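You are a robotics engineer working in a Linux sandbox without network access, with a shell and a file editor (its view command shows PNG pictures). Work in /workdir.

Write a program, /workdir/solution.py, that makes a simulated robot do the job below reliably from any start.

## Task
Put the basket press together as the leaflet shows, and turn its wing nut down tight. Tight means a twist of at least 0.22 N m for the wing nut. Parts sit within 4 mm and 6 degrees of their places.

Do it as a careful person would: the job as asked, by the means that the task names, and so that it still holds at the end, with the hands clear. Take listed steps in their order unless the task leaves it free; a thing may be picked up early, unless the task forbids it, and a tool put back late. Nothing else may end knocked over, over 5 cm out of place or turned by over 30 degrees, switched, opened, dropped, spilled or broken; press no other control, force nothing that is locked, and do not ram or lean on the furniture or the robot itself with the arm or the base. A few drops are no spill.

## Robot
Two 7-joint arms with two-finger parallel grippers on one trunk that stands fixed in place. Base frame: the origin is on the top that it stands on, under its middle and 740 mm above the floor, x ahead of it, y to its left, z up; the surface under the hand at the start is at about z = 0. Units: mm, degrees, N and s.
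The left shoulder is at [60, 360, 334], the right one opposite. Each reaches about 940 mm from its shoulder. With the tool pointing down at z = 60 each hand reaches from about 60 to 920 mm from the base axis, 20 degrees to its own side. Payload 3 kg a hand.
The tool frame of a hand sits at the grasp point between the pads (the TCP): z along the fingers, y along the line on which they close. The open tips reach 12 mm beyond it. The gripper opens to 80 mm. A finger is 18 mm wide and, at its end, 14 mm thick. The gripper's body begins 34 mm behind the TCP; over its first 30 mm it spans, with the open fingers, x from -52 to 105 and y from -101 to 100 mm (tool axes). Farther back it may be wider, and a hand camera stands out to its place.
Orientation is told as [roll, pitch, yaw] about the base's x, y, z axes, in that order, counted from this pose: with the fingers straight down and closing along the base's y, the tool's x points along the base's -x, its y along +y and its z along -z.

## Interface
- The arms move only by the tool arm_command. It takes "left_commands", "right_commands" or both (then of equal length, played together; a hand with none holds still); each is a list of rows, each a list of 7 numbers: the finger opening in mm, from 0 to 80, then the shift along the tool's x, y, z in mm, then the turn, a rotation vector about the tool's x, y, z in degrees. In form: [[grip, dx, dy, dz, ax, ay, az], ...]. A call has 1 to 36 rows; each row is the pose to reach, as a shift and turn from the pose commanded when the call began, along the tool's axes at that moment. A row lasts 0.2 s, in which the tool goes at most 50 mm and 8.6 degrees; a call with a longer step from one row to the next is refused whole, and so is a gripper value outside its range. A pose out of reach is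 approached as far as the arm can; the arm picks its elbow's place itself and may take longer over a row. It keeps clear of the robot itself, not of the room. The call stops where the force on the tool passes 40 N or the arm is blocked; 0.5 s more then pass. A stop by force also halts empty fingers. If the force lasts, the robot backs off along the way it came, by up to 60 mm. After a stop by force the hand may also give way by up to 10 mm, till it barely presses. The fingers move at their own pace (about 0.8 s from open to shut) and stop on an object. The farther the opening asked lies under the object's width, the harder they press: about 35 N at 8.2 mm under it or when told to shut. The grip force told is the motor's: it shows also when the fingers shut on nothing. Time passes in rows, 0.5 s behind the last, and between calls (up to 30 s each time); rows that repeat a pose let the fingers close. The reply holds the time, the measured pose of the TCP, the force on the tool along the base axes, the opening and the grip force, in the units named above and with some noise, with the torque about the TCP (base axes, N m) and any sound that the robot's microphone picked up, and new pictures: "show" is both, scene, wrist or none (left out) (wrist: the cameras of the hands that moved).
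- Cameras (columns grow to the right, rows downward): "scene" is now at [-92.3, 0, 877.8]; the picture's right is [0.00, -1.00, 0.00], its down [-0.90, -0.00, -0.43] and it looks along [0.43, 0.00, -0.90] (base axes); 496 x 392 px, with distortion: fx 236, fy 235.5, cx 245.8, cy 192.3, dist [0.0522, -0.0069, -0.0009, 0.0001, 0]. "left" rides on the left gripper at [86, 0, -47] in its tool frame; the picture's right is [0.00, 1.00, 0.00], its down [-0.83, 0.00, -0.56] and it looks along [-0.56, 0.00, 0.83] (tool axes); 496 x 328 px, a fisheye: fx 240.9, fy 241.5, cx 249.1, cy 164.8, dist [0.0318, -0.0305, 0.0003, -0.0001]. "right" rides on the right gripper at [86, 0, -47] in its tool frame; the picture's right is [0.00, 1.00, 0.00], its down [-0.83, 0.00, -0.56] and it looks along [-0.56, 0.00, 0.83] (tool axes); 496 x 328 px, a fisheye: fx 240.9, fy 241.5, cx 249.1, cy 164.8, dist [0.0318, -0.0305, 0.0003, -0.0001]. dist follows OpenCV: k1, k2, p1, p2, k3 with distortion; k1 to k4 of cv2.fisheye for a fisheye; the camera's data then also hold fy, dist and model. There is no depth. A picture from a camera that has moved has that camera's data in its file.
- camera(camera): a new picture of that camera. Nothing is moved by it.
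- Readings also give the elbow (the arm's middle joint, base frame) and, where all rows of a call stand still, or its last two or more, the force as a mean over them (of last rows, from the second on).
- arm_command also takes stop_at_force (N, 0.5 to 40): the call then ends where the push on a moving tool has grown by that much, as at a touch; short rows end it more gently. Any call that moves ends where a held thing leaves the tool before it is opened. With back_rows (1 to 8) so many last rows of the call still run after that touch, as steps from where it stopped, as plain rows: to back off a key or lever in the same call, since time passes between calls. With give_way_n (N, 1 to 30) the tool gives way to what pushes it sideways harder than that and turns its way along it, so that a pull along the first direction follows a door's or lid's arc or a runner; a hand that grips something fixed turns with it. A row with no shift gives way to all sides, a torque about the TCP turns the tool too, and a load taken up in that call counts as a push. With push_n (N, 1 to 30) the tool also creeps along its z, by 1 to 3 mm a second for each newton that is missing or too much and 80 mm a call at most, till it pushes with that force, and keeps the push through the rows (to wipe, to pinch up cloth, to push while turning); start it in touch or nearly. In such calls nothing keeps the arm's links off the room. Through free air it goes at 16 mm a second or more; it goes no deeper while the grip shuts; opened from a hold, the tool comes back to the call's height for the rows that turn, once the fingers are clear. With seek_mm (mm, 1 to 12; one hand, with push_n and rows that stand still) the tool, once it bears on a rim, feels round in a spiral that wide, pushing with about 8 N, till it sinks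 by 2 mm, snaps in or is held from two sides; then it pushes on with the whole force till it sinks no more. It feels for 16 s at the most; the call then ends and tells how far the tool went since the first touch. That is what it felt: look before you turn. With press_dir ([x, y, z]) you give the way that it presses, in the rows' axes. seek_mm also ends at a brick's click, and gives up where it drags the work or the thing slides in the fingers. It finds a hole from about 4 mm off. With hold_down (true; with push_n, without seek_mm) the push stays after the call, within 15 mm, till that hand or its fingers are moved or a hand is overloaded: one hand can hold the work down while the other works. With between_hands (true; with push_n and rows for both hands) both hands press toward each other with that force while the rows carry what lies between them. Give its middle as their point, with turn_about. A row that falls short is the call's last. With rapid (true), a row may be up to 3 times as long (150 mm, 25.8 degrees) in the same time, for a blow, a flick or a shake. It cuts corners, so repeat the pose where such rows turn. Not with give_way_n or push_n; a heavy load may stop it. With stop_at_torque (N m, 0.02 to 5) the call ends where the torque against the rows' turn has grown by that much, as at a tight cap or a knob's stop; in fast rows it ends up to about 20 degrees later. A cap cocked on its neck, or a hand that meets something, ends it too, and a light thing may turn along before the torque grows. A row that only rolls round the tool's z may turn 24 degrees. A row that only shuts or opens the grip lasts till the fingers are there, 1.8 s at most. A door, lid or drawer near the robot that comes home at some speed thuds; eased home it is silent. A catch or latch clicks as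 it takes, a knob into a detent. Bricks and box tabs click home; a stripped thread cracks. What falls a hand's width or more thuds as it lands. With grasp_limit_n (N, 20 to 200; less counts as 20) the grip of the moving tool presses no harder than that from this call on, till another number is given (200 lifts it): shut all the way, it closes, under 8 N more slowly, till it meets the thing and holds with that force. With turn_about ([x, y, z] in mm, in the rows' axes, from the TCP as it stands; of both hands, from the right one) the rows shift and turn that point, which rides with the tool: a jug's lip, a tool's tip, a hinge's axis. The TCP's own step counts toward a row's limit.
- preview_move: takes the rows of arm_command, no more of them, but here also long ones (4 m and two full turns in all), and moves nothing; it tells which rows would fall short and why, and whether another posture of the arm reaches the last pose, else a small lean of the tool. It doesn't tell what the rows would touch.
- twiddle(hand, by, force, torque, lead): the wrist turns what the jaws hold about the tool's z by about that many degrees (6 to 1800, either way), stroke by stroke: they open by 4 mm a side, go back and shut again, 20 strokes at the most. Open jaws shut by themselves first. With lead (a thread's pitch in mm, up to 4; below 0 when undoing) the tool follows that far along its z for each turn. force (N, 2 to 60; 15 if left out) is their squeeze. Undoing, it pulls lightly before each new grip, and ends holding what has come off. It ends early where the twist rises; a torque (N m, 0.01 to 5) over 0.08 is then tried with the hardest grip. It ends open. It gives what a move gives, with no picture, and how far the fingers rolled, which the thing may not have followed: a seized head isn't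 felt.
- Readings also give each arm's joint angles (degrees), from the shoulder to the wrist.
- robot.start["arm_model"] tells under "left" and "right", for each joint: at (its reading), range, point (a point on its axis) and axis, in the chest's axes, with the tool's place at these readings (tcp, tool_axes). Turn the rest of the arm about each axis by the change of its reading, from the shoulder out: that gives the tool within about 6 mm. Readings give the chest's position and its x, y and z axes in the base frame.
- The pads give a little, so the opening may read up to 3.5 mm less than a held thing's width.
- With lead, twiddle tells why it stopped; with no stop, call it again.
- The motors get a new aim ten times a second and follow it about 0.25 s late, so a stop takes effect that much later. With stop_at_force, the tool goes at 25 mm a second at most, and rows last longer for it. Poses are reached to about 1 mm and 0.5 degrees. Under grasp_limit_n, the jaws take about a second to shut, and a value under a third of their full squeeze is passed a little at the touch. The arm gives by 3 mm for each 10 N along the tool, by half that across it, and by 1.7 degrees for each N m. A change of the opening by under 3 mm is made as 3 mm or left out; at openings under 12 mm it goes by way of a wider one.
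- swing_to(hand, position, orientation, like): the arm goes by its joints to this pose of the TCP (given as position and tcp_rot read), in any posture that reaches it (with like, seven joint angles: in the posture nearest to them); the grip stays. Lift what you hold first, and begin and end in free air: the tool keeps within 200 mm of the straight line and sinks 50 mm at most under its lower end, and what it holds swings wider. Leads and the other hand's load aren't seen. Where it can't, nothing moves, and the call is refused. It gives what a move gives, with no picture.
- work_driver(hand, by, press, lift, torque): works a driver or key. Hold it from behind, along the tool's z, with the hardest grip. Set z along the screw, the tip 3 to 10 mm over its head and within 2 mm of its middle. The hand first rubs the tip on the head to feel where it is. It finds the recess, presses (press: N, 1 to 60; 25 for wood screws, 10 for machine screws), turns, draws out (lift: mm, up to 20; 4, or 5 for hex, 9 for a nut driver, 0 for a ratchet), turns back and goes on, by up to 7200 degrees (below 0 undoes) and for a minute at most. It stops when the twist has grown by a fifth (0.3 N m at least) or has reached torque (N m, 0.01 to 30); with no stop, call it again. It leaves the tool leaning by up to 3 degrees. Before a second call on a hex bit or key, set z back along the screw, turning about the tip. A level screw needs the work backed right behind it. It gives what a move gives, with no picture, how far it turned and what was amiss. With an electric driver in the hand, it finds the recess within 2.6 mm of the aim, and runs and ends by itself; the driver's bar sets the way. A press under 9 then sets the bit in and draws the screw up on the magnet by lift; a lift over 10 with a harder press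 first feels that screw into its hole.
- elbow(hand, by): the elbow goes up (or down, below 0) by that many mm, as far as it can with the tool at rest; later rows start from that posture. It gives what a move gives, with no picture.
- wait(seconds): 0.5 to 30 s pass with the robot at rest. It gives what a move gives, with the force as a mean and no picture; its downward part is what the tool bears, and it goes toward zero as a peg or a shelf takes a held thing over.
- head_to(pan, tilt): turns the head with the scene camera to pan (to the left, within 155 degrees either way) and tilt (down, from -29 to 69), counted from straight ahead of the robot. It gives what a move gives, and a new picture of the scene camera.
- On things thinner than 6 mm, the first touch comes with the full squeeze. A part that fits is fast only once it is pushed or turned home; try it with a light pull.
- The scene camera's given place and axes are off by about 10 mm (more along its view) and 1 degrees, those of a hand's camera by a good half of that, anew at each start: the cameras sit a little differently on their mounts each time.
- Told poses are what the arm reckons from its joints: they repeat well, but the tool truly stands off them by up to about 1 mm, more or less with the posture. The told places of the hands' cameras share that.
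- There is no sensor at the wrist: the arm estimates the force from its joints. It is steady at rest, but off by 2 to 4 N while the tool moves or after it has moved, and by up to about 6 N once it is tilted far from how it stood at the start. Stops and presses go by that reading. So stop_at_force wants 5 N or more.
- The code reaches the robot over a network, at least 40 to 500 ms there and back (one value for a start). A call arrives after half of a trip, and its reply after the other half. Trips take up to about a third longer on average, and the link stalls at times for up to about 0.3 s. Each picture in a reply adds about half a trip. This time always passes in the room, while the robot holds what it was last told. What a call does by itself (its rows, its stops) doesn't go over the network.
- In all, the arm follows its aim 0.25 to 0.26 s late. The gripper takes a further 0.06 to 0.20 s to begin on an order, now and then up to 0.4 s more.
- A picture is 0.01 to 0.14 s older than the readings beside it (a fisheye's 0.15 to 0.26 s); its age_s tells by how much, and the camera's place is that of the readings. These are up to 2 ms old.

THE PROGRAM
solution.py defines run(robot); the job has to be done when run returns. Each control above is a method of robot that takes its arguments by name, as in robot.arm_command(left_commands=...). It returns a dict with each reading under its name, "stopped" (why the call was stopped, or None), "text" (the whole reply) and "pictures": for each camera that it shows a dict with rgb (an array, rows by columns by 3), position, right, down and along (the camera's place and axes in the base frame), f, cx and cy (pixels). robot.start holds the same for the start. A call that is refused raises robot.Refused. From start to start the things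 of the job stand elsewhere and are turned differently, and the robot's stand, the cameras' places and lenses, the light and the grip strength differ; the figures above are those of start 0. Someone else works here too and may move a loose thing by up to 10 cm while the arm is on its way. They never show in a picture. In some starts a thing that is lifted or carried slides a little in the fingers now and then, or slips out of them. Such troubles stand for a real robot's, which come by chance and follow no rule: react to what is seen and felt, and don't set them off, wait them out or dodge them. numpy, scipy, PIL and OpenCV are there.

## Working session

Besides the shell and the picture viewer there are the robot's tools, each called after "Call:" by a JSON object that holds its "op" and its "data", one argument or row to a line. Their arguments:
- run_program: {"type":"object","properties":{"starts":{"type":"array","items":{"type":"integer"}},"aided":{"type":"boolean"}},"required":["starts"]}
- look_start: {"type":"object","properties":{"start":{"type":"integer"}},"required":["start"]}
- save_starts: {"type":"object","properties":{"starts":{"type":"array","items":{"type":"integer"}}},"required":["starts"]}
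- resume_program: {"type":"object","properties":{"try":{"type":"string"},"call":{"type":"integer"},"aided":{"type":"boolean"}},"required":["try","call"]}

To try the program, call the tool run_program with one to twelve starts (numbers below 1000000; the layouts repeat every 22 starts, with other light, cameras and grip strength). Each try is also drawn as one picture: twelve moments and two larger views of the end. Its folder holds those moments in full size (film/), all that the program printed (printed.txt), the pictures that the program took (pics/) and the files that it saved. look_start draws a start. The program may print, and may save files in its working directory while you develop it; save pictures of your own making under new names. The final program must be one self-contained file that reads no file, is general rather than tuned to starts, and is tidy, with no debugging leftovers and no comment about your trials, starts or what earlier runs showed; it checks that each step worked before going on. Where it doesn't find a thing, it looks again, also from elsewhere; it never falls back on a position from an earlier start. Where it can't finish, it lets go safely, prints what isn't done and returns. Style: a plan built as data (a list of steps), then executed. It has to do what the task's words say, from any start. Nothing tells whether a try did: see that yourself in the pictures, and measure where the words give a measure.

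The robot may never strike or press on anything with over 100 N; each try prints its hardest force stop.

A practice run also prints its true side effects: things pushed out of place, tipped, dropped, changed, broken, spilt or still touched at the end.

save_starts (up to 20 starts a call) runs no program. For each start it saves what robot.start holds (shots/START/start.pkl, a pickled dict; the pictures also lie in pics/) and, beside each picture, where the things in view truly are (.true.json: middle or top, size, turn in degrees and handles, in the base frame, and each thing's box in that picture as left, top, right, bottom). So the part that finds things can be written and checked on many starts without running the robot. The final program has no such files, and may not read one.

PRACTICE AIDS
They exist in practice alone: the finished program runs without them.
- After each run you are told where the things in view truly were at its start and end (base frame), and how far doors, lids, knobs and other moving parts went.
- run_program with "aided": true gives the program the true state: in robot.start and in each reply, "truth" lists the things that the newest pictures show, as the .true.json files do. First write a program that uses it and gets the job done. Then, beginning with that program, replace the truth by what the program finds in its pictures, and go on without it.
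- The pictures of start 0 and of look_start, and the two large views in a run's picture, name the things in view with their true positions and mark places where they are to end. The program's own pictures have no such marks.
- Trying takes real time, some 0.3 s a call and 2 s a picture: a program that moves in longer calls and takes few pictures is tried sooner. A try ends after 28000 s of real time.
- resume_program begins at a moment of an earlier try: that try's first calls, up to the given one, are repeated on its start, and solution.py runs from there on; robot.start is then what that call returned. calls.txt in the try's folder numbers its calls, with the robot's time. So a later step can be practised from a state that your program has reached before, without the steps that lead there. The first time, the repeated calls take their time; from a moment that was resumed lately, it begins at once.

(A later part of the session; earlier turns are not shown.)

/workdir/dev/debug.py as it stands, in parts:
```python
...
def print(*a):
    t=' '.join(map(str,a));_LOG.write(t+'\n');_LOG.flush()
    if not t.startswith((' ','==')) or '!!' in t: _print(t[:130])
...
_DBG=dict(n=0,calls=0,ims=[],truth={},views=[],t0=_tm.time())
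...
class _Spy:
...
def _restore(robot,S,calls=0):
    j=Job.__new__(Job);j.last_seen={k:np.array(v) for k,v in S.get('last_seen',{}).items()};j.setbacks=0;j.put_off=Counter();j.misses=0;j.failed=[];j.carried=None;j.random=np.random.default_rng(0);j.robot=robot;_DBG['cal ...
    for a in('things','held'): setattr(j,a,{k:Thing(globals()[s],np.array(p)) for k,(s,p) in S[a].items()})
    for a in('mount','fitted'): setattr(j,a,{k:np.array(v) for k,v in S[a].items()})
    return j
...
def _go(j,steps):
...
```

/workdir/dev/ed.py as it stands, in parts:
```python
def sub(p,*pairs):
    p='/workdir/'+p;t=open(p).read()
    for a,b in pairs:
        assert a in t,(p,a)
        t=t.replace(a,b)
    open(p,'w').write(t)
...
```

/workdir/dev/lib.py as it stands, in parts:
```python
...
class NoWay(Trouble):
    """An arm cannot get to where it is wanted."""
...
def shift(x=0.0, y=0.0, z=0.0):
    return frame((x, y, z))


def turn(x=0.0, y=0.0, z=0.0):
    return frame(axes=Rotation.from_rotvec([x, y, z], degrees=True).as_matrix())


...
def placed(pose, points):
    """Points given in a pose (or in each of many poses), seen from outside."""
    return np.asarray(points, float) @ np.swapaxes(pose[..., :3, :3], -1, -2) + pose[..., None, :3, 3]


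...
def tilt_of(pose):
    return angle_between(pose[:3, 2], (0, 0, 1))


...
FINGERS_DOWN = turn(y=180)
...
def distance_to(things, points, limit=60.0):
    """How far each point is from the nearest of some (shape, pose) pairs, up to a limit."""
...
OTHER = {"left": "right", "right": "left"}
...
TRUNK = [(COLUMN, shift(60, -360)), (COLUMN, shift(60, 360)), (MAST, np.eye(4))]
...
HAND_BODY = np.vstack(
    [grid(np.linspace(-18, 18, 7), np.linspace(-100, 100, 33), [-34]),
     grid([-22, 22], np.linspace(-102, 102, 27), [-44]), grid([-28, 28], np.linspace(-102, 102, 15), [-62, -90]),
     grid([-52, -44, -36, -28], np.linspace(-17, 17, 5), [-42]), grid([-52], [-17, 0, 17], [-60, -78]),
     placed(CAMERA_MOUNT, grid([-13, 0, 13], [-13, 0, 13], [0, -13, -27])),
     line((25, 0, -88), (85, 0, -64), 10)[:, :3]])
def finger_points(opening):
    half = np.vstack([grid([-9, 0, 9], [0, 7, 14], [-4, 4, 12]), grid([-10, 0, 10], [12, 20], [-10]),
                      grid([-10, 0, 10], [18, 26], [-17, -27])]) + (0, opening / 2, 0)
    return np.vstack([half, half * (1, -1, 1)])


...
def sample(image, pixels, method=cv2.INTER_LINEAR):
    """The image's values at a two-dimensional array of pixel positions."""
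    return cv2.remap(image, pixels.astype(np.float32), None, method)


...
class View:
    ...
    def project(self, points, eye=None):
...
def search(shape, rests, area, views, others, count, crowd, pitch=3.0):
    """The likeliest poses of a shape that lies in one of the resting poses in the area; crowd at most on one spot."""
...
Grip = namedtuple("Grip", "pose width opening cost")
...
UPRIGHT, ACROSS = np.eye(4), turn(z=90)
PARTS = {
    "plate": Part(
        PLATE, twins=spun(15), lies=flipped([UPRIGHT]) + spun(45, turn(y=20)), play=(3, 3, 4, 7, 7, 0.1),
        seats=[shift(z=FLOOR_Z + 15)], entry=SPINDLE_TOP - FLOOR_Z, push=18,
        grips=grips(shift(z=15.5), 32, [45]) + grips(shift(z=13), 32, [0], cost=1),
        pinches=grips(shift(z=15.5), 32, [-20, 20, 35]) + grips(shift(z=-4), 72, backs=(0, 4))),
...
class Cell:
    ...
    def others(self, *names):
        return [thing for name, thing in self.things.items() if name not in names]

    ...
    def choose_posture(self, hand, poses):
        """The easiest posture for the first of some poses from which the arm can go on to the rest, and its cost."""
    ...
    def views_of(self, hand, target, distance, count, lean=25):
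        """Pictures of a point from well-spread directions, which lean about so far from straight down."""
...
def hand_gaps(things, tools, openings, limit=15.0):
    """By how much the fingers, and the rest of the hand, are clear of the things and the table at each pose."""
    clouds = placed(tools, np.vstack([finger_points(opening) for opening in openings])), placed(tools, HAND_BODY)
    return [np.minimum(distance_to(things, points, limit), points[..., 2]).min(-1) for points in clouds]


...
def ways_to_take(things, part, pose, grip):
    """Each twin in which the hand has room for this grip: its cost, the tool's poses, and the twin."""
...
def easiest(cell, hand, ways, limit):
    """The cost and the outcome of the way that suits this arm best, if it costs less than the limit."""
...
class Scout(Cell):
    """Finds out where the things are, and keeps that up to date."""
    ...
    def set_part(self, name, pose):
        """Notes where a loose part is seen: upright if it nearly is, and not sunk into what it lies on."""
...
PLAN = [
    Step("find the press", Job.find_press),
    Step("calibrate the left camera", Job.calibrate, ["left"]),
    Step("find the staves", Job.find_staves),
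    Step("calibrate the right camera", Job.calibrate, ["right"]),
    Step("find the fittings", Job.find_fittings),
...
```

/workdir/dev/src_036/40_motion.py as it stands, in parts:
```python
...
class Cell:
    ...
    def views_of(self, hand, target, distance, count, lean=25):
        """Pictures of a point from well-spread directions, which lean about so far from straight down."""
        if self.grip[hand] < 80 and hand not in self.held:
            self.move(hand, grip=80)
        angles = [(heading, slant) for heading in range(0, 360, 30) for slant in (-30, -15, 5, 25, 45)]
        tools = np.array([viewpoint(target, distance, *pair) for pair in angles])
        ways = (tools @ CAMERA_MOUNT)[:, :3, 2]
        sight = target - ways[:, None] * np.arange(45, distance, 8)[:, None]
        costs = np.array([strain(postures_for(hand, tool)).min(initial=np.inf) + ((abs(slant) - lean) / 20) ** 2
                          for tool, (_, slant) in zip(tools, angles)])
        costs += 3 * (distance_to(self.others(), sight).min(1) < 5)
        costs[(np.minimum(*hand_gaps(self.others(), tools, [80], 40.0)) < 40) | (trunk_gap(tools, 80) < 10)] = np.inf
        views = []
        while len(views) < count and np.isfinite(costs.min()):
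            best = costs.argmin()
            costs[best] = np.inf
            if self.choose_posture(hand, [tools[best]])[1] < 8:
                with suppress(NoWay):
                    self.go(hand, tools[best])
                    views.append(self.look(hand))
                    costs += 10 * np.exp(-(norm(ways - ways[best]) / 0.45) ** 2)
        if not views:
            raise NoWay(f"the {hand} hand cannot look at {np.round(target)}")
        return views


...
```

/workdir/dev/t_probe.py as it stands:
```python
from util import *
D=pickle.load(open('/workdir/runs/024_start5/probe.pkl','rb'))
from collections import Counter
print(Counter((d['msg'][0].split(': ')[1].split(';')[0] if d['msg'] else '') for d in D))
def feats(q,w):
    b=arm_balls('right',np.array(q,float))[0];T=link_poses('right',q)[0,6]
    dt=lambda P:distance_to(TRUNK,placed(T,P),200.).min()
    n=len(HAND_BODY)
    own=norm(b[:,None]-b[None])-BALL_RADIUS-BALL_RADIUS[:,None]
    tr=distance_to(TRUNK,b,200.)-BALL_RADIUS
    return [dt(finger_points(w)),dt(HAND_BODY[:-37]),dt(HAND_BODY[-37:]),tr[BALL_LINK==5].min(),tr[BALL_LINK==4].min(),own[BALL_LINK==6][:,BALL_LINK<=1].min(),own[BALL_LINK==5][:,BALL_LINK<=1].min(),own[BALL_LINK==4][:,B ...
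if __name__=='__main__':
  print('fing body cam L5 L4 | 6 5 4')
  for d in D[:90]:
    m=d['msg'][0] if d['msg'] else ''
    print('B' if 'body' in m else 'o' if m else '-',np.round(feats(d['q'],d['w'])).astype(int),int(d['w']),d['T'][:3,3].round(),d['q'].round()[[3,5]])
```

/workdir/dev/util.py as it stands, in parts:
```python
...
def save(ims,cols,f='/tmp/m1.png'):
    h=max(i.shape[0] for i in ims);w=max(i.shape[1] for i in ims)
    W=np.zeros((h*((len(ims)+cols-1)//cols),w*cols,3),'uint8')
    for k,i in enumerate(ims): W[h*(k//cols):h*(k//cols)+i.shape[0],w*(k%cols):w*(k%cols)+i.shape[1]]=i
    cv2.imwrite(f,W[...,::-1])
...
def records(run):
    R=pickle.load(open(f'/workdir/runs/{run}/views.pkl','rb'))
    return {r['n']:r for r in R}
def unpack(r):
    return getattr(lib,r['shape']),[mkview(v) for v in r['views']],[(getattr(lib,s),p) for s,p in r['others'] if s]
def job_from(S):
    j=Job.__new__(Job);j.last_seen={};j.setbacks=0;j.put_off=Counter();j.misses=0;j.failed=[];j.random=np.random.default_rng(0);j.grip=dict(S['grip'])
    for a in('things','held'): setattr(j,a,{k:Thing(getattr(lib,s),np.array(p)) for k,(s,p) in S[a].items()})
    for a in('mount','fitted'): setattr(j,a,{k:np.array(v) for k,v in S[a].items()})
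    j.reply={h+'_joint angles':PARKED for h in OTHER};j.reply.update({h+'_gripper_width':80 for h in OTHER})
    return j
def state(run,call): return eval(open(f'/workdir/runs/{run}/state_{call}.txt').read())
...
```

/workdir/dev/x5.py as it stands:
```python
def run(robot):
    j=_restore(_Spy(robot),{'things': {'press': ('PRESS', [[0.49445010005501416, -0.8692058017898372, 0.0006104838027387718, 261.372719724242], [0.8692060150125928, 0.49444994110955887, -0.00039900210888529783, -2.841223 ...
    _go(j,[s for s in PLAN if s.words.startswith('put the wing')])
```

View /tmp/m1.png

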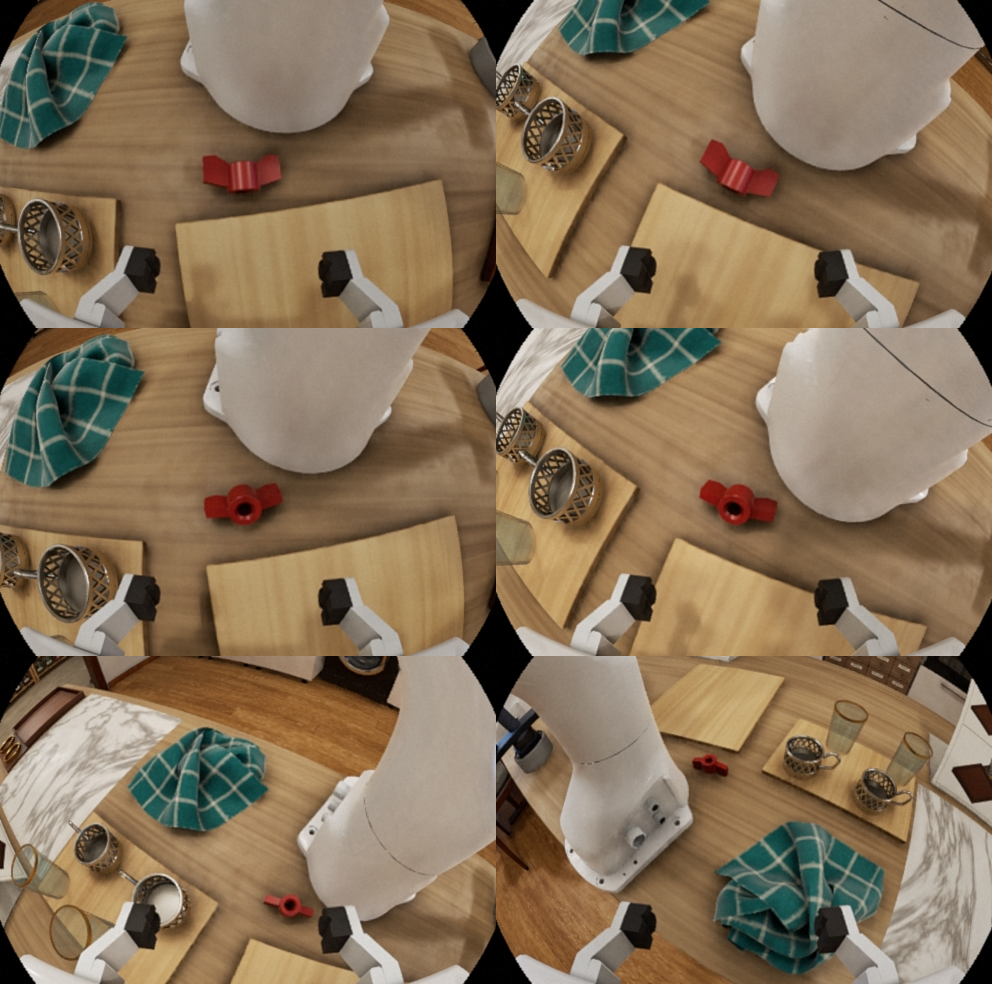

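```bash
cd /workdir && export PYTHONPATH=$PYTHONPATH:/workdir/dev OMP_NUM_THREADS=1 && cat > dev/t_view.py <<'E'
from util import *
j=job_from(state('037_start104',422));j.grip={h:80 for h in OTHER};j.things.pop('nut')
j.go=lambda *a:None;j.look=lambda h:1
def n(p,d):
    try: return len(j.views_of('right',np.array(p,float),d,3))
    except NoWay: return 0
print([(d,n((153,-423.5,15),d)) for d in (168,190,210,262,300)])
for x in (200,175,150,125,100,60):
    print(x,[ '---' if np.hypot(x-60,y+360)<80 else ''.join(str(n((x,y,14),d)) for d in (168,210,262)) for y in range(-220,-541,-40)])
E
time python3 dev/t_view.py; awk '/#102 locate/{f=1} /#103 locate/{f=0} f' runs/037_start104/log.txt | cut -c1-260; grep -c REFUSED runs/037_start10*/log.txt; grep -h REFUSED runs/037_start10[23]/log.txt | cut -c1-150 | sed 's/from.*//' | sed 's/[0-9]\+/N/g' | sort | uniq -c
```

```text
[(168, 0), (190, 3), (210, 3), (262, 3), (300, 3)]
200 ['333', '333', '333', '333', '333', '333', '133', '033', '333']
175 ['333', '333', '333', '333', '233', '233', '233', '033', '133']
150 ['333', '333', '333', '333', '333', '033', '233', '233', '133']
125 ['333', '333', '333', '---', '---', '033', '033', '233', '333']
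100 ['233', '233', '---', '---', '---', '---', '033', '333', '333']
60 ['123', '023', '---', '---', '---', '---', '233', '333', '333']
  #102 locate NUT 0.68 at [ 153.  -423.8   15. ] tilt 179.5  
     others [([156, -447, 22], 0.17)]
runs/037_start102/log.txt:0
runs/037_start103/log.txt:0
runs/037_start104/log.txt:0
real	0m15.267s
user	0m13.882s
sys	0m1.230s
```

```bash
cd /workdir && export PYTHONPATH=$PYTHONPATH:/workdir/dev OMP_NUM_THREADS=1 && python3 - <<'E'
from ed import *
sub('src/40_motion.py',
("""        if not views:
            raise NoWay(f"the {hand} hand cannot look at {np.round(target)}")
        return views
""","""        if not views and distance > 250:
            raise NoWay(f"the {hand} hand cannot look at {np.round(target)}")
        return views or self.views_of(hand, target, distance + 25, count, lean)
"""),
('''"""Pictures of a point from well-spread directions, which lean about so far from straight down."""''',
 '''"""Pictures of a point from well-spread directions that lean about so far; from farther off if need be."""'''))
open('/workdir/dev/debug.py','a').write('''
_locate=Scout.locate
def _locate2(self,name):
    try: return _locate(self,name)
    except Trouble as e:
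        if 'nowhere' in str(e):
            _DBG['lost']=_DBG.get('lost',0)+1
            if _DBG['lost']>1: raise RuntimeError('lost twice')
        raise
Scout.locate=_locate2
''')
sub('dev/debug.py',("j.misses=0;","j.misses=0;j.doubted=[];"))
E
cat > dev/mkres.py <<'E'
import sys
run,st,call,*pre=sys.argv[1:]
S=open(f'/workdir/runs/{run}/state_{st}.txt').read()
open('/workdir/dev/x5.py','w').write(f"def run(robot):\n    j=_restore(_Spy(robot),{S},{call})\n    _go(j,[s for s in PLAN if s.words.startswith({tuple(pre)})])\n")
E
sed -n 452,460p runs/037_start104/calls.txt; python3 dev/mkres.py 037_start104 422 457 "put the wing" && dev/build.sh dev/debug.py dev/x5.py && python3 dev/t_view.py | head -1
```

```text
452 947.6 s arm_command
453 951.2 s arm_command
454 952.4 s arm_command
455 954.8 s arm_command
456 962.5 s arm_command
457 964.5 s arm_command
458 966.4 s arm_command
459 967.8 s swing_to
460 969.3 s swing_to
[(168, 3), (190, 3), (210, 3), (262, 3), (300, 3)]
```

Call:
{"op": "resume_program", "data": {
  "try": "037_start104",
  "call": 457,
  "aided": true
}}

```text
start 104: the program ran to its end; ended at 1581 s after 228 calls; force stops 0; side effects: none; picture: runs/038_start104/film.png
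truly, at the start (base frame, mm): basket press middle [253.0, 2.0, 77.0], turned -120.0 degrees; oak stave middle [430.0, 367.0, 53.0], turned -90.0 degrees; oak stave middle [430.0, 309.0, 53.0], turned -90.0 degrees; oak stave middle [430.0, 251.0, 53.0], turned -90.0 degrees; oak stave middle [430.0, 193.0, 53.0], turned -90.0 degrees; oak stave middle [310.0, 367.0, 53.0], turned -90.0 degrees; oak stave middle [310.0, 309.0, 53.0], turned -90.0 degrees; oak stave middle [310.0, 251.0, 53.0], turned -90.0 degrees; oak stave middle [310.0, 193.0, 53.0], turned -90.0 degrees; pressing plate middle [223.0, -291.0, 25.0], turned 96.0 degrees; steel hoop middle [354.0, -248.0, 17.0], turned 105.0 degrees; pressing block middle [428.0, -404.0, 45.0], turned -68.0 degrees; brass collar middle [312.0, -360.0, 15.0], turned -21.0 degrees; press leaflet middle [610.0, -10.0, 133.0], turned -90.0 degrees; stave board middle [340.0, 280.0, 12.0], turned -90.0 degrees; fittings board middle [332.0, -304.0, 5.0], turned -82.0 degrees
truly, at the end (base frame, mm): 
Trouble when trying to put the wing nut on the spindle: no clear way for the right arm
Trouble when trying to put the wing nut on the spindle: no clear way for the right arm
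Trouble when trying to put the wing nut on the spindle: no clear way for the right arm
Trouble when trying to put the wing nut on the spindle: no clear way for the right arm
Trouble when trying to put the wing nut on the spindle: the right hand does not reach [ 154. -489.   73.]
Trouble when trying to put the wing nut on the spindle: the right hand does not reach [ 155. -488.   70.]
Trouble when trying to put the wing nut on the spindle: the right hand does not reach [ 156. -489.   69.]
Trouble when trying to put the wing nut on the spindle: the right hand does not reach [ 155. -489.   69.]
Trouble when trying to put the wing nut on the spindle: the right hand does not reach [ 155. -490.   72.]
Trouble when trying to put the wing nut on the spindle: the right hand does not reach [ 154. -489.   69.]
NOT DONE put the wing nut on the spindle
real 1837s cpu 334s calls 684
```

```bash
cd /workdir && cut -c1-200 runs/038_start104/log.txt | grep -v "plan nut None\|others" | head -70; ls runs/038_start104
```

```text
== put the wing nut on the spindle after call 458 clock 965.7
  #1 inspect NUT 0.41 at [ 153.3 -418.8   18.3] tilt 164.3  
  drag nut ('right', [161.0, -420.0, 50.0], [-0.76, 0.44, -0.47], [-62.0, -78.0, 0.0]) 35.1s
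    c466 r {} p[222.7, -361.3, 78.5] f[-1.3, -2.3, -1.5] t[0.33, -0.11, -0.18] w0.0  
    c470 r {'stop_at_force': 6} p[160.3, -419.3, 40.7] f[-1.2, -2.5, 3.9] t[-0.12, -0.59, -0.45] w0.0 stopped in row 20 (right hand): the force on the tool changed by as mu 
    c471 r {'stop_at_force': 6} p[160.3, -419.3, 40.7] f[-1.2, -2.3, 4.2] t[-0.15, -0.52, -0.43] w0.0 stopped in row 3 (right hand): the force on the tool changed by as muc 
    c472 r {'push_n': 7, 'press_dir': [-0.8829475928589268, -0.0, 0.46947156278589103]} p[160.5, -419.4, 40.6] f[-1.4, -2.2, 7.6] t[-0.11, -0.48, -0.39] w0.0  
    c473 r {'stop_at_force': 18} p[97.9, -497.2, 39.8] f[0.7, -2.9, 3.5] t[-0.17, -0.35, -0.25] w0.0  
  #2 inspect NUT 0.00 at [  91.1 -497.2   21. ] tilt 151.2  err [-48.9 -48.2   8. ] true tilt 139
  #3 locate NUT 0.60 at [ 138.9 -449.5   14.5] tilt 142.5  err [-1.1 -0.5  1.5] true tilt 139
  #4 inspect NUT 0.61 at [ 139.8 -448.5   15.6] tilt 141.7  err [-0.2  0.5  2.6] true tilt 139
  drag nut ('right', [141.0, -451.0, 48.0], [-0.72, 0.41, -0.56], [45.0, 0.0, 0.0]) 44.5s
    c494 r {} p[139.1, -520.2, 105.9] f[-1.1, -0.5, 6.6] t[-0.65, -0.32, 0.0] w0.0  
    c497 r {'stop_at_force': 6} p[140.8, -450.4, 44.4] f[-1.1, -2.8, 3.5] t[-0.2, -0.56, -0.23] w0.0 stopped in row 17 (right hand): the force on the tool changed by as mu 
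    c498 r {'stop_at_force': 6} p[140.6, -450.7, 44.4] f[-1.0, -2.6, 4.8] t[-0.2, -0.47, -0.29] w0.0 stopped in row 2 (right hand): the force on the tool changed by as muc 
    c499 r {'push_n': 7, 'press_dir': [-0.8290375725550416, -0.0, 0.559192903470747]} p[140.8, -450.7, 44.3] f[-0.9, -2.8, 8.0] t[-0.16, -0.39, -0.31] w0.0  
    c500 r {'stop_at_force': 18} p[185.9, -451.1, 43.2] f[-1.7, -2.9, 3.1] t[-0.26, -0.51, -0.37] w0.0  
  #5 inspect NUT 0.00 at [ 178.8 -451.1   15.9] tilt 101.8  err [28.8 -1.1  1.9] true tilt 180
  #6 locate NUT 0.69 at [ 150.1 -449.8   16.4] tilt 179.0  err [0.1 0.2 2.4] true tilt 180
  #7 inspect NUT 0.71 at [ 150.4 -449.7   16.5] tilt 179.7  err [0.4 0.3 2.5] true tilt 180
  plan nut (16.3, 'right', 'grip', 703, 'to', [420.0, -340.0, 24.0]) 2.0s
  NOROUTE right [-65.7, 15.7, -28.3, 156.8, 28.3, 75.6, -2.4] [53.0, 26.0, -96.0, 172.0, 46.0, 54.0, -202.0] [5.9 7.6] [14 20]
Trouble when trying to put the wing nut on the spindle: no clear way for the right arm
  #8 inspect NUT 0.70 at [ 150.2 -449.7   15.6] tilt 179.5  err [0.2 0.3 1.6] true tilt 180
  drag nut ('right', [155.0, -450.0, 44.0], [-0.53, 0.53, -0.67], [-55.0, -44.0, 0.0]) 40.5s
    c534 r {} p[185.4, -510.8, 107.6] f[-3.3, -4.1, 5.9] t[-0.39, -0.7, -0.46] w0.0  
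    c537 r {'stop_at_force': 6} p[154.6, -450.2, 42.0] f[0.3, -2.3, 6.9] t[-0.37, -0.59, 0.0] w0.0 stopped in row 16 (right hand): the force on the tool changed by as mu 
    c538 r {'stop_at_force': 6} p[154.8, -450.4, 42.0] f[-0.3, -2.3, 5.3] t[-0.3, -0.49, 0.01] w0.0 stopped in row 3 (right hand): the force on the tool changed by as muc 
    c539 r {'push_n': 7, 'press_dir': [-0.7431448254773941, -0.0, 0.6691306063588582]} p[154.4, -450.6, 42.2] f[1.1, -2.9, 6.1] t[-0.23, -0.42, -0.07] w0.0  
    c540 r {'stop_at_force': 18} p[99.5, -494.0, 41.6] f[0.2, -1.3, 4.4] t[-0.3, -0.33, -0.15] w0.0  
  #9 locate NUT 0.75 at [ 146.1 -453.    15.6] tilt 179.8  err [-0.9 -0.   1.6] true tilt 180
  #10 inspect NUT 0.69 at [ 146.9 -452.5   16.3] tilt 179.2  err [-0.1  0.5  2.3] true tilt 180
  plan nut (16.2, 'right', 'grip', 703, 'to', [420.0, -340.0, 24.0]) 1.9s
  #11 take NUT 0.80 at [ 146.3 -450.5   12.6] tilt 179.2 d [ 2.1 -0.3  3.7 -0.  -0.  -0. ] err [-0.7  2.5 -1.4] true tilt 180
    c580 r {'stop_at_force': 8} p[150.3, -478.0, 15.7] f[-1.1, -4.0, 5.0] t[0.0, -0.31, -0.05] w18.4 stopped in row 13 (right hand): the force on the tool changed by as mu 
    c581 r {'stop_at_force': 8} p[150.4, -477.6, 16.0] f[-1.3, -3.8, 6.2] t[-0.3, -0.42, -0.09] w18.4  
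    c582 r {} p[150.4, -477.5, 15.9] f[-1.7, -2.0, 5.3] t[-0.24, -0.41, -0.02] w7.6  
    c583 r {'stop_at_force': 14} p[154.0, -485.9, 52.9] f[-3.6, -0.5, 2.4] t[-0.43, -0.53, -0.12] w7.6  
  #12 check_hold NUT 0.66 at [ 150.3 -461.4   49.8] tilt 178.6 d [ 2.6 -0.1  0.8  0.1  1.4 -0.9] err [ 4.3  0.6 -1.2] true tilt 179
  NOROUTE right [57.5, 41.8, -93.1, 173.6, 57.7, 67.5, -208.7] [-14.0, 16.0, 8.0, 143.0, 20.0, 48.0, -162.0] [17.7 20. ] [36 55]
Trouble when trying to put the wing nut on the spindle: no clear way for the right arm
  NOROUTE right [57.5, 41.8, -93.1, 173.6, 57.7, 67.5, -208.7] [-16.0, 16.0, 10.0, 142.0, 17.0, 48.0, -160.0] [17.7 20. ] [36 55]
    c586 r {'stop_at_force': 6} p[154.5, -485.8, 17.3] f[-1.8, -0.2, 3.9] t[-0.45, -0.5, -0.04] w7.6  
  NOROUTE right [59.0, 43.2, -94.7, 173.8, 57.4, 69.2, -208.6] [-13.0, -17.0, -3.0, 158.0, -13.0, 87.0, -10.0] [16.9 20. ] [36 55]
  NOROUTE right [59.0, 43.2, -94.7, 173.8, 57.4, 69.2, -208.6] [-24.0, -13.0, -12.0, 153.0, -7.0, 88.0, -2.0] [16.9 20. ] [36 55]
  NOROUTE right [59.0, 43.2, -94.7, 173.8, 57.4, 69.2, -208.6] [2.0, -26.0, 4.0, 166.0, -17.0, 86.0, -17.0] [16.9 20. ] [36 55]
  #13 locate NUT 0.66 at [ 145.6 -461.3   16.1] tilt 179.1  
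  #14 inspect NUT 0.80 at [ 145.7 -461.    10.8] tilt 178.4  
  plan nut (14.7, 'right', 'grip', 631, 'to', [420.0, -340.0, 24.0]) 2.2s
  NOROUTE right [51.2, 70.9, -90.9, 173.3, 72.0, 96.2, -29.9] [56.0, 29.0, -100.0, 172.0, 47.0, 56.0, -203.0] [13.7 13. ] [109  20]
Trouble when trying to put the wing nut on the spindle: no clear way for the right arm
  #15 inspect NUT 0.80 at [ 145.5 -461.2   10.1] tilt 178.5  
  plan nut (14.5, 'right', 'grip', 631, 'to', [420.0, -340.0, 24.0]) 2.0s
  #16 take NUT 0.65 at [ 145.6 -461.4   13.2] tilt 178.8 d [-0.2  0.   0.8 -0.   0.3 -0.1] 
    c627 r {'stop_at_force': 8} p[154.6, -487.1, 16.7] f[-1.2, -2.2, 6.6] t[-0.18, -0.48, 0.02] w18.2  
    c628 r {} p[154.7, -487.0, 16.7] f[-1.0, -2.1, 6.5] t[-0.17, -0.48, 0.0] w7.6  
    c629 r {'stop_at_force': 14} p[156.9, -495.2, 54.4] f[-1.6, -0.2, 0.8] t[-0.31, -0.41, -0.22] w7.6  
  #17 check_hold NUT 0.65 at [ 148.  -469.6   50.5] tilt 178.7 d [ 0.  -0.2  1.  -0.   0.   0.1] err [ 0.   0.4 -0.5] true tilt 180
  NOROUTE right [54.8, 33.6, -93.3, 173.6, 54.6, 58.8, -206.4] [-16.0, 18.0, 10.0, 141.0, 19.0, 50.0, -161.0] [12.7 20. ] [20 55]
Trouble when trying to put the wing nut on the spindle: no clear way for the right arm
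  REFUSED swing_to it found no way there; nothing moved from [54.8, 33.6, -93.3, 173.6, 54.6, 58.8, -206.4] to [9.0, 3.0, -77.0, 146.0, 13.0, 92.0, -146.0] [186.0, -568.0, 192.0]
  NOROUTE right [54.8, 33.6, -93.3, 173.6, 54.6, 58.8, -206.4] [-16.0, 16.0, 10.0, 142.0, 18.0, 47.0, -160.0] [12.7 20. ] [20 55]
    c632 r {'stop_at_force': 6} p[157.6, -495.3, 17.5] f[-2.4, -0.7, 3.6] t[-0.32, -0.53, -0.06] w7.6  
  NOROUTE right [51.9, 29.2, -91.2, 173.6, 52.9, 54.2, -205.0] [-24.0, -14.0, -2.0, 155.0, -19.0, 85.0, -16.0] [ 7.4 20. ] [20 55]
  NOROUTE right [51.9, 29.2, -91.2, 173.6, 52.9, 54.2, -205.0] [-37.0, -6.0, -7.0, 146.0, -11.0, 88.0, -8.0] [ 7.4 20. ] [20 55]
  #18 locate NUT 0.73 at [ 148.3 -469.4   15.6] tilt 179.6  
  #19 inspect NUT 0.78 at [ 148.8 -468.7   10.8] tilt 177.3  
  plan nut (15.6, 'right', 'grip', 634, 'to', [420.0, -80.0, 14.0]) 2.8s
Trouble when trying to put the wing nut on the spindle: the right hand does not reach [ 154. -489.   73.]
  #20 inspect NUT 0.80 at [ 148.6 -469.3    9.6] tilt 177.2  
calls.txt
dbg0.jpg
film
film.png
log.txt
pics
printed.txt
solution.py
state_458.txt
state_684.txt
views.pkl
```

```bash
cd /workdir && export PYTHONPATH=$PYTHONPATH:/workdir/dev OMP_NUM_THREADS=1 && cat > dev/t_corner.py <<'E'
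from util import *
import os,re
def cases():
    if os.path.exists('/tmp/cases.pkl'): return pickle.load(open('/tmp/cases.pkl','rb'))
    out=[]
    for run,ns in (('037_start104',(99,101,102)),('038_start104',(4,7,10,14,19)),('037_start102',(98,)),('028_start17',(93,)),('034_start38',(95,100,111))):
        R=records(run);c=re.search(r'== put the wing.*call (\d+)',open(f'/workdir/runs/{run}/log.txt').read()).group(1)
        out+=[(run,n,state(run,c),R[n]['pose']) for n in ns]
    pickle.dump(out,open('/tmp/cases.pkl','wb'));return out
def by_corner(at,width,cost=0):
    return [Grip(at@turn(z=a)@turn(y=lean)@FINGERS_DOWN@shift(9,0,-12),width,width+10,(a,lean)) for a in (0,-12,12,180,168,192) for lean in range(40,63,2)]
if __name__=='__main__':
  G={}
  for z in (-10,-7,-3,2):
    for up in (4.6,5.5): G[f'hub z{z} up{up}']=by_corner(shift(z=z)@ACROSS@turn(y=90)@shift(z=up),22)
  for z in (5,8): G[f'wingtop {z}']=by_corner(shift(z=z)@ACROSS,58)
  for a in range(0,180,30): G[f'hubend {a}']=by_corner(turn(y=180)@turn(z=a)@shift(z=8),24)
  for run,n,S,P in cases():
    j=job_from(S);j.things.pop('nut',0);j.set_part('nut',P);P=j.things['nut'].pose;print(run,n,P[:3,3],round(tilt_of(P)),P[:3,2])
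    for k,gs in G.items():
        ok=[]
        for g in gs:
            w=ways_to_take(j.others(),PARTS['nut'],P,g)
            if w:
                ok.append((g.cost,[round(float(easiest(j,h,w,30)[0]),1) for h in('right','left')]))
        if ok: print('    ',k,ok[:7])
E
time python3 dev/t_corner.py
```

```text
037_start104 99 [ 166.94 -393.4    11.96] 91 [-1.   -0.09 -0.01]
037_start104 101 [ 157.23 -415.81   13.14] 141 [-0.61 -0.12 -0.78]
037_start104 102 [ 153.   -423.84   14.99] 180 [-0.01  0.01 -1.  ]
     hubend 30 [((12, 56), [3.4, 30.0]), ((12, 58), [30.0, 30.0]), ((12, 60), [30.0, 30.0]), ((12, 62), [30.0, 30.0]), ((192, 56), [3.4, 30.0]), ((192, 58), [30.0, 30.0]), ((192, 60), [30.0, 30.0])]
     hubend 60 [((-12, 56), [3.0, 30.0]), ((-12, 58), [3.3, 30.0]), ((-12, 60), [4.2, 30.0]), ((-12, 62), [30.0, 30.0]), ((168, 56), [3.0, 30.0]), ((168, 58), [3.3, 30.0]), ((168, 60), [4.2, 30.0])]
038_start104 4 [ 139.75 -448.53   15.62] 142 [ 0.61  0.1  -0.78]
038_start104 7 [ 150.4  -449.74   16.5 ] 180 [ 0.    0.01 -1.  ]
     hubend 60 [((0, 52), [2.3, 30.0]), ((0, 54), [2.5, 30.0]), ((0, 56), [3.3, 30.0]), ((180, 52), [2.3, 30.0]), ((180, 54), [2.5, 30.0]), ((180, 56), [3.3, 30.0])]
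038_start104 10 [ 146.85 -452.5    16.32] 179 [-0.01  0.   -1.  ]
     hubend 60 [((0, 50), [3.2, 30.0]), ((0, 52), [2.3, 30.0]), ((0, 54), [2.5, 30.0]), ((0, 56), [3.4, 30.0]), ((180, 50), [3.2, 30.0]), ((180, 52), [2.3, 30.0]), ((180, 54), [2.5, 30.0])]
038_start104 14 [ 145.68 -460.98   14.05] 178 [ 0.02 -0.02 -1.  ]
     hubend 0 [((0, 50), [3.0, 30.0]), ((0, 52), [2.7, 30.0]), ((0, 54), [2.7, 30.0]), ((0, 56), [3.2, 30.0]), ((-12, 50), [3.1, 30.0]), ((-12, 52), [2.7, 30.0]), ((180, 50), [3.0, 30.0])]
     hubend 60 [((0, 50), [3.0, 30.0]), ((0, 52), [2.8, 30.0]), ((180, 50), [3.0, 30.0]), ((180, 52), [2.8, 30.0])]
038_start104 19 [ 148.81 -468.74   14.3 ] 177 [ 0.04 -0.02 -1.  ]
     hubend 0 [((0, 48), [2.9, 30.0]), ((0, 50), [2.8, 30.0]), ((0, 52), [2.9, 30.0]), ((0, 54), [3.2, 30.0]), ((-12, 46), [3.7, 30.0]), ((-12, 48), [2.6, 30.0]), ((-12, 50), [2.7, 30.0])]
     hubend 60 [((0, 44), [4.5, 30.0]), ((0, 46), [3.9, 30.0]), ((0, 48), [2.8, 30.0]), ((0, 50), [2.3, 30.0]), ((0, 52), [2.5, 30.0]), ((0, 54), [2.9, 30.0]), ((180, 44), [4.5, 30.0])]
037_start102 98 [ 171.38 -363.16   12.07] 89 [-0.93 -0.36  0.02]
028_start17 93 [ 170.29 -396.57   13.5 ] 0 [0. 0. 1.]
034_start38 95 [ 167.45 -393.53   12.16] 89 [-1.   -0.08  0.02]
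034_start38 100 [ 170.41 -392.52   12.01] 89 [-0.99 -0.14  0.01]
034_start38 111 [ 182.19 -420.01   12.1 ] 91 [-0.99 -0.14 -0.02]
     hub z-10 up4.6 [((12, 52), [3.9, 30.0]), ((12, 54), [3.6, 30.0])]
     hub z-10 up5.5 [((12, 52), [3.3, 30.0]), ((12, 54), [2.9, 30.0])]
     hub z-7 up4.6 [((12, 54), [4.0, 30.0])]
real	0m37.552s
user	0m36.752s
sys	0m0.540s
```

```bash
cd /workdir && export PYTHONPATH=$PYTHONPATH:/workdir/dev OMP_NUM_THREADS=1 && cat > /tmp/b.py <<'E'
from t_corner import *
for run,n,S,P in cases():
    if n not in(99,98,93): continue
    j=job_from(S);j.things.pop('nut',0);j.set_part('nut',P);P=j.things['nut'].pose;print(run,n,P[:3,3],round(tilt_of(P)),P[:3,0])
    gs=by_corner(shift(z=-11)@ACROSS@turn(y=90)@shift(z=4.8),22) if n!=93 else by_corner(shift(z=7)@ACROSS,58)
    for g in gs:
        for tw in PARTS['nut'].twins:
            T=P@tw@g.pose
            if T[2,2]>-.3 or T[0,2]>0 or not 49<g.cost[1]<59: continue
            f,b=hand_gaps(j.others(),T,[g.opening])
            d=lambda Q:distance_to(TRUNK,placed(T,Q)).min()-30
            print('  ',g.cost,T[:3,3].round(1),'f %.1f b %.1f trunk fingers %.1f body %.1f cam %.1f'%(f,b,d(finger_points(g.opening)),d(HAND_BODY[:-46]),d(HAND_BODY[-46:])),round(j.choose_posture('right',[T@shift(z=-55),T@shift(z=-8)])[1],1))
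E
python3 /tmp/b.py; python3 - <<'E'
from t_probe import *
F=np.array([feats(d['q'],d['w']) for d in D]);bad=np.array([bool(d['msg']) and 'body' in d['msg'][0] for d in D]);ok=np.array([not d['msg'] for d in D])
print('accepted minima',np.sort(F[ok],0)[:8].round())
sel=bad&(F[:,2]<np.delete(F,2,1).min(1));print('refused, camera nearest',np.sort(F[sel,2])[::-1][:20].round())
E
```

```text
037_start104 99 [ 166.94 -393.4    11.96] 91 [ 0.08 -0.97  0.21]
   (0, 50) [ 180.7 -388.    31.1] f 2.8 b 5.6 trunk fingers 2.3 body 30.0 cam -9.9 inf
   (0, 52) [ 181.2 -388.    31. ] f 2.8 b 3.3 trunk fingers 2.8 body 30.0 cam -5.9 1.0
   (0, 54) [ 181.7 -388.    30.8] f 2.8 b 0.9 trunk fingers 3.3 body 30.0 cam -1.9 0.9
   (0, 56) [ 182.2 -388.    30.7] f 2.8 b -1.4 trunk fingers 3.8 body 30.0 cam 2.1 0.9
   (0, 58) [ 182.7 -388.    30.5] f 2.8 b -3.8 trunk fingers 4.3 body 30.0 cam 6.2 0.9
   (-12, 50) [ 180.7 -388.7   31.2] f 0.8 b 8.8 trunk fingers 7.5 body 30.0 cam -8.8 inf
   (-12, 52) [ 181.2 -388.8   31.1] f 0.8 b 6.4 trunk fingers 8.0 body 30.0 cam -4.9 1.0
   (-12, 54) [ 181.7 -388.9   31. ] f 0.8 b 4.1 trunk fingers 8.5 body 30.0 cam -0.9 0.9
   (-12, 56) [ 182.2 -389.    30.9] f 0.8 b 1.7 trunk fingers 9.0 body 30.0 cam 3.1 0.9
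   (-12, 58) [ 182.7 -389.1   30.7] f 0.8 b -0.7 trunk fingers 9.5 body 30.0 cam 7.2 0.9
   (12, 50) [ 180.6 -387.4   30.9] f 0.8 b 2.6 trunk fingers -3.3 body 21.9 cam -11.5 inf
   (12, 52) [ 181.1 -387.2   30.8] f 0.8 b 0.2 trunk fingers -2.8 body 23.6 cam -7.7 inf
   (12, 54) [ 181.6 -387.1   30.6] f 0.8 b -2.1 trunk fingers -2.4 body 25.3 cam -3.9 1.0
   (12, 56) [ 182.1 -387.    30.4] f 0.8 b -4.5 trunk fingers -1.9 body 26.9 cam 0.0 1.0
   (12, 58) [ 182.5 -386.9   30.3] f 0.8 b -5.0 trunk fingers -1.4 body 28.6 cam 3.9 0.9
037_start102 98 [ 171.38 -363.16   12.07] 89 [ 0.35 -0.91  0.23]
   (0, 50) [ 183.5 -353.7   30.7] f 2.8 b 3.3 trunk fingers 1.8 body 30.0 cam -7.9 inf
   (0, 52) [ 183.9 -353.5   30.6] f 2.8 b 0.9 trunk fingers 2.3 body 30.0 cam -3.9 1.0
   (0, 54) [ 184.4 -353.4   30.4] f 2.8 b -1.4 trunk fingers 2.8 body 30.0 cam 0.1 1.0
   (0, 56) [ 184.9 -353.2   30.3] f 2.8 b -3.7 trunk fingers 3.3 body 30.0 cam 4.2 1.0
   (0, 58) [ 185.4 -353.1   30.1] f 2.8 b -4.1 trunk fingers 3.8 body 30.0 cam 8.3 1.0
   (-12, 50) [ 183.6 -354.3   30.9] f 0.8 b 6.7 trunk fingers 7.1 body 30.0 cam -7.2 inf
   (-12, 52) [ 184.2 -354.3   30.8] f 0.8 b 4.3 trunk fingers 7.6 body 30.0 cam -3.2 1.0
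   (-12, 54) [ 184.7 -354.2   30.7] f 0.8 b 2.0 trunk fingers 8.0 body 30.0 cam 0.8 0.9
   (-12, 56) [ 185.2 -354.2   30.5] f 0.8 b -0.4 trunk fingers 8.5 body 30.0 cam 4.8 0.9
   (-12, 58) [ 185.7 -354.1   30.4] f 0.8 b -2.7 trunk fingers 9.1 body 30.0 cam 8.9 0.9
   (12, 50) [ 183.1 -353.    30.6] f 0.8 b 0.1 trunk fingers -3.8 body 22.1 cam -9.6 inf
   (12, 52) [ 183.6 -352.8   30.4] f 0.8 b -2.2 trunk fingers -3.3 body 23.8 cam -5.8 1.1
   (12, 54) [ 184.  -352.6   30.2] f 0.8 b -4.6 trunk fingers -2.9 body 25.5 cam -1.9 1.0
   (12, 56) [ 184.4 -352.3   30. ] f 0.8 b -5.0 trunk fingers -2.4 body 27.1 cam 2.0 1.0
   (12, 58) [ 184.9 -352.1   29.8] f 0.8 b -4.6 trunk fingers -1.9 body 28.7 cam 6.0 1.0
028_start17 93 [ 170.29 -396.57   13.5 ] 0 [0.06 1.   0.  ]
   (0, 50) [ 173.7 -396.8   35.1] f 5.0 b 12.3 trunk fingers -0.3 body 29.1 cam -9.5 inf
   (0, 52) [ 174.2 -396.8   35. ] f 5.0 b 9.9 trunk fingers 0.2 body 30.0 cam -5.5 0.9
   (0, 54) [ 174.7 -396.8   34.8] f 5.0 b 7.5 trunk fingers 0.7 body 30.0 cam -1.5 0.9
   (0, 56) [ 175.2 -396.9   34.7] f 5.0 b 5.0 trunk fingers 1.2 body 30.0 cam 2.5 0.8
   (0, 58) [ 175.7 -396.9   34.5] f 5.0 b 2.6 trunk fingers 1.7 body 30.0 cam 6.6 0.8
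   (-12, 50) [ 173.6 -397.5   35.1] f 4.3 b 6.5 trunk fingers 7.1 body 30.0 cam -7.2 inf
   (-12, 52) [ 174.1 -397.6   35. ] f 4.3 b 4.9 trunk fingers 7.6 body 30.0 cam -3.2 0.9
   (-12, 54) [ 174.5 -397.7   34.8] f 4.3 b 4.0 trunk fingers 8.0 body 30.0 cam 0.9 0.9
   (-12, 56) [ 175.  -397.9   34.7] f 4.3 b 3.4 trunk fingers 8.5 body 30.0 cam 5.0 0.8
   (-12, 58) [ 175.5 -398.    34.5] f 4.3 b 2.6 trunk fingers 9.1 body 30.0 cam 9.1 0.8
   (12, 50) [ 173.7 -396.1   35.1] f 4.3 b 12.3 trunk fingers -9.0 body 20.4 cam -10.1 inf
   (12, 52) [ 174.2 -396.    35. ] f 4.3 b 9.9 trunk fingers -8.5 body 22.1 cam -6.5 inf
   (12, 54) [ 174.7 -395.9   34.8] f 4.3 b 7.5 trunk fingers -8.0 body 23.8 cam -2.8 0.9
   (12, 56) [ 175.1 -395.8   34.7] f 4.3 b 5.0 trunk fingers -7.5 body 25.5 cam 1.0 0.9
   (12, 58) [ 175.6 -395.8   34.5] f 4.3 b 2.6 trunk fingers -6.9 body 27.2 cam 4.7 0.8
   (180, 50) [ 173.7 -396.8   35.1] f 5.0 b 12.3 trunk fingers -0.3 body 29.1 cam -9.5 inf
   (180, 52) [ 174.2 -396.8   35. ] f 5.0 b 9.9 trunk fingers 0.2 body 30.0 cam -5.5 0.9
   (180, 54) [ 174.7 -396.8   34.8] f 5.0 b 7.5 trunk fingers 0.7 body 30.0 cam -1.5 0.9
   (180, 56) [ 175.2 -396.9   34.7] f 5.0 b 5.0 trunk fingers 1.2 body 30.0 cam 2.5 0.8
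   (180, 58) [ 175.7 -396.9   34.5] f 5.0 b 2.6 trunk fingers 1.7 body 30.0 cam 6.6 0.8
   (168, 50) [ 173.6 -397.5   35.1] f 4.3 b 6.5 trunk fingers 7.1 body 30.0 cam -7.2 inf
   (168, 52) [ 174.1 -397.6   35. ] f 4.3 b 4.9 trunk fingers 7.6 body 30.0 cam -3.2 0.9
   (168, 54) [ 174.5 -397.7   34.8] f 4.3 b 4.0 trunk fingers 8.0 body 30.0 cam 0.9 0.9
   (168, 56) [ 175.  -397.9   34.7] f 4.3 b 3.4 trunk fingers 8.5 body 30.0 cam 5.0 0.8
   (168, 58) [ 175.5 -398.    34.5] f 4.3 b 2.6 trunk fingers 9.1 body 30.0 cam 9.1 0.8
   (192, 50) [ 173.7 -396.1   35.1] f 4.3 b 12.3 trunk fingers -9.0 body 20.4 cam -10.1 inf
   (192, 52) [ 174.2 -396.    35. ] f 4.3 b 9.9 trunk fingers -8.5 body 22.1 cam -6.5 inf
   (192, 54) [ 174.7 -395.9   34.8] f 4.3 b 7.5 trunk fingers -8.0 body 23.8 cam -2.8 0.9
   (192, 56) [ 175.1 -395.8   34.7] f 4.3 b 5.0 trunk fingers -7.5 body 25.5 cam 1.0 0.9
   (192, 58) [ 175.6 -395.8   34.5] f 4.3 b 2.6 trunk fingers -6.9 body 27.2 cam 4.7 0.8
Counter({"the arm would meet the robot's body": 103, 'joint 4 at its end (1 is at the shoulder)': 22, 'joint 2, 4 at its end (1 is at the shoulder)': 5, '': 5, 'joint 5, 6 at its end (1 is at the shoulder)': 4, 'joint 1, 7 at its end (1 is at the shoulder)': 2, 'joint 7 at its end (1 is at the shoulder)': 1})
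accepted minima [[ 39.  42.  28.  73.  62.  49.  13.  24.]
 [ 49.  70.  41. 109. 110.  67.  45.  67.]
 [ 68.  71. 133. 112. 125.  75.  51.  68.]
 [ 74.  76. 145. 114. 132. 103.  64.  70.]
 [ 79.  89. 165. 129. 142. 108.  99.  83.]]
refused, camera nearest [64. 30. 23. 17.]
```

```bash
cd /workdir && export PYTHONPATH=$PYTHONPATH:/workdir/dev OMP_NUM_THREADS=1 && cat > /tmp/c.py <<'E'
from util import *
R=pickle.load(open('/tmp/r104.pkl','rb'))
sh,vs,o=unpack(R[102]);ims=[]
xs=np.arange(400,-100,-1.);ys=np.arange(-300,-800,-1.)
X,Y=np.meshgrid(xs,ys,indexing='ij')
for v in vs[:3]:
    im=sample(v.rgb,v.project(np.dstack([X,Y,0*X+10]))).copy()
    for x in range(0,400,100): im[400-x,::4]=(0,255,0);cv2.putText(im,str(x),(2,398-x),0,.4,(0,0,255))
    for y in range(-400,-800,-100): im[::4,-300-y]=(0,255,0);cv2.putText(im,str(y),(-300-y,10),0,.4,(0,0,255))
    ims.append(im)
save(ims,3)
E
python3 /tmp/c.py; grep -n "def circle" -A6 src/10_shapes.py; cat dev/t_mc.py
```

```text
3:def circle(radius, z):
4-    """Edge samples of a circle about the z axis: rows of a point and its tangent."""
5-    a = np.linspace(0, 2 * np.pi, int(np.clip(1.6 * radius, 14, 56)), endpoint=False)
6-    return np.c_[radius * np.cos(a), radius * np.sin(a), np.full_like(a, z), -np.sin(a), np.cos(a), 0 * a]
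7-
8-
9-def line(start, end, count=None):
from util import *
W=pickle.load(open('/workdir/dev/worlds.pkl','rb'))
def case(seed):
    rng=np.random.default_rng(seed);s=int(rng.choice(list(W)));j=world_job(W[s]);j.things.pop('nut',0)
    for n in ['plate','block']+STAVES+['hoop','collar']: j.set_fitted(n,j.free_seats(n)[0])
    while True:
        r,az=rng.uniform(110,135),rng.uniform(-28,30);lying=rng.uniform()<.6
        R=turn(z=rng.uniform(0,360))@(turn(y=15.5*rng.choice([-1,1]))@turn(x=90) if lying else np.eye(4))
        P=shift(60+r*np.cos(np.radians(az)),-360+r*np.sin(np.radians(az)))@resting(NUT,[R])[0]
        f=placed(P,NUT.surface);f[:,2]=5;d=distance_to([j.things['board']],f)
        if d.max()<0:P=shift(z=10)@P
        elif d.min()<2: continue
        if distance_to(j.others('board'),placed(P,NUT.surface)).min()>25: break
    j.set_part('nut',P);return j,f"{seed} w{s} r{r:.0f} az{az:.0f} {'lying' if lying else 'up'}"
if __name__=='__main__':
  for seed in eval(sys.argv[1]):
    j,tag=case(seed);out=[];t=time.time();G=PARTS['nut'].grips+PARTS['nut'].pinches
    for k in range(6):
        c=j.plan_fit('nut')
        if c: out.append(f"FIT{c.hand[0]}{[g.pose is c.grip.pose for g in G].index(True)}/{c.cost:.0f}");break
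        c=j.plan_shift('nut')
        if c: out.append(f"sh{c.hand[0]}{tilt_of(c.target):.0f}/w{c.grip.width:.0f}/{c.cost:.0f}");j.set_part('nut',c.target if tilt_of(c.target)>25 else shift(*c.target[:2,3],23.7)@frame(axes=level(c.target)[:3,:3]));continue
        d=plan_drag(j,'nut')
        if not d: out.append('DEAD');break
        w=d[2]@inverse(d[1]);out.append(f"drag{w[:2,3].round().astype(int).tolist()}");j.set_part('nut',w@j.things['nut'].pose)
    else: out.append('LOOP')
    print(tag,*out,f'{time.time()-t:.0f}s',flush=True)
```

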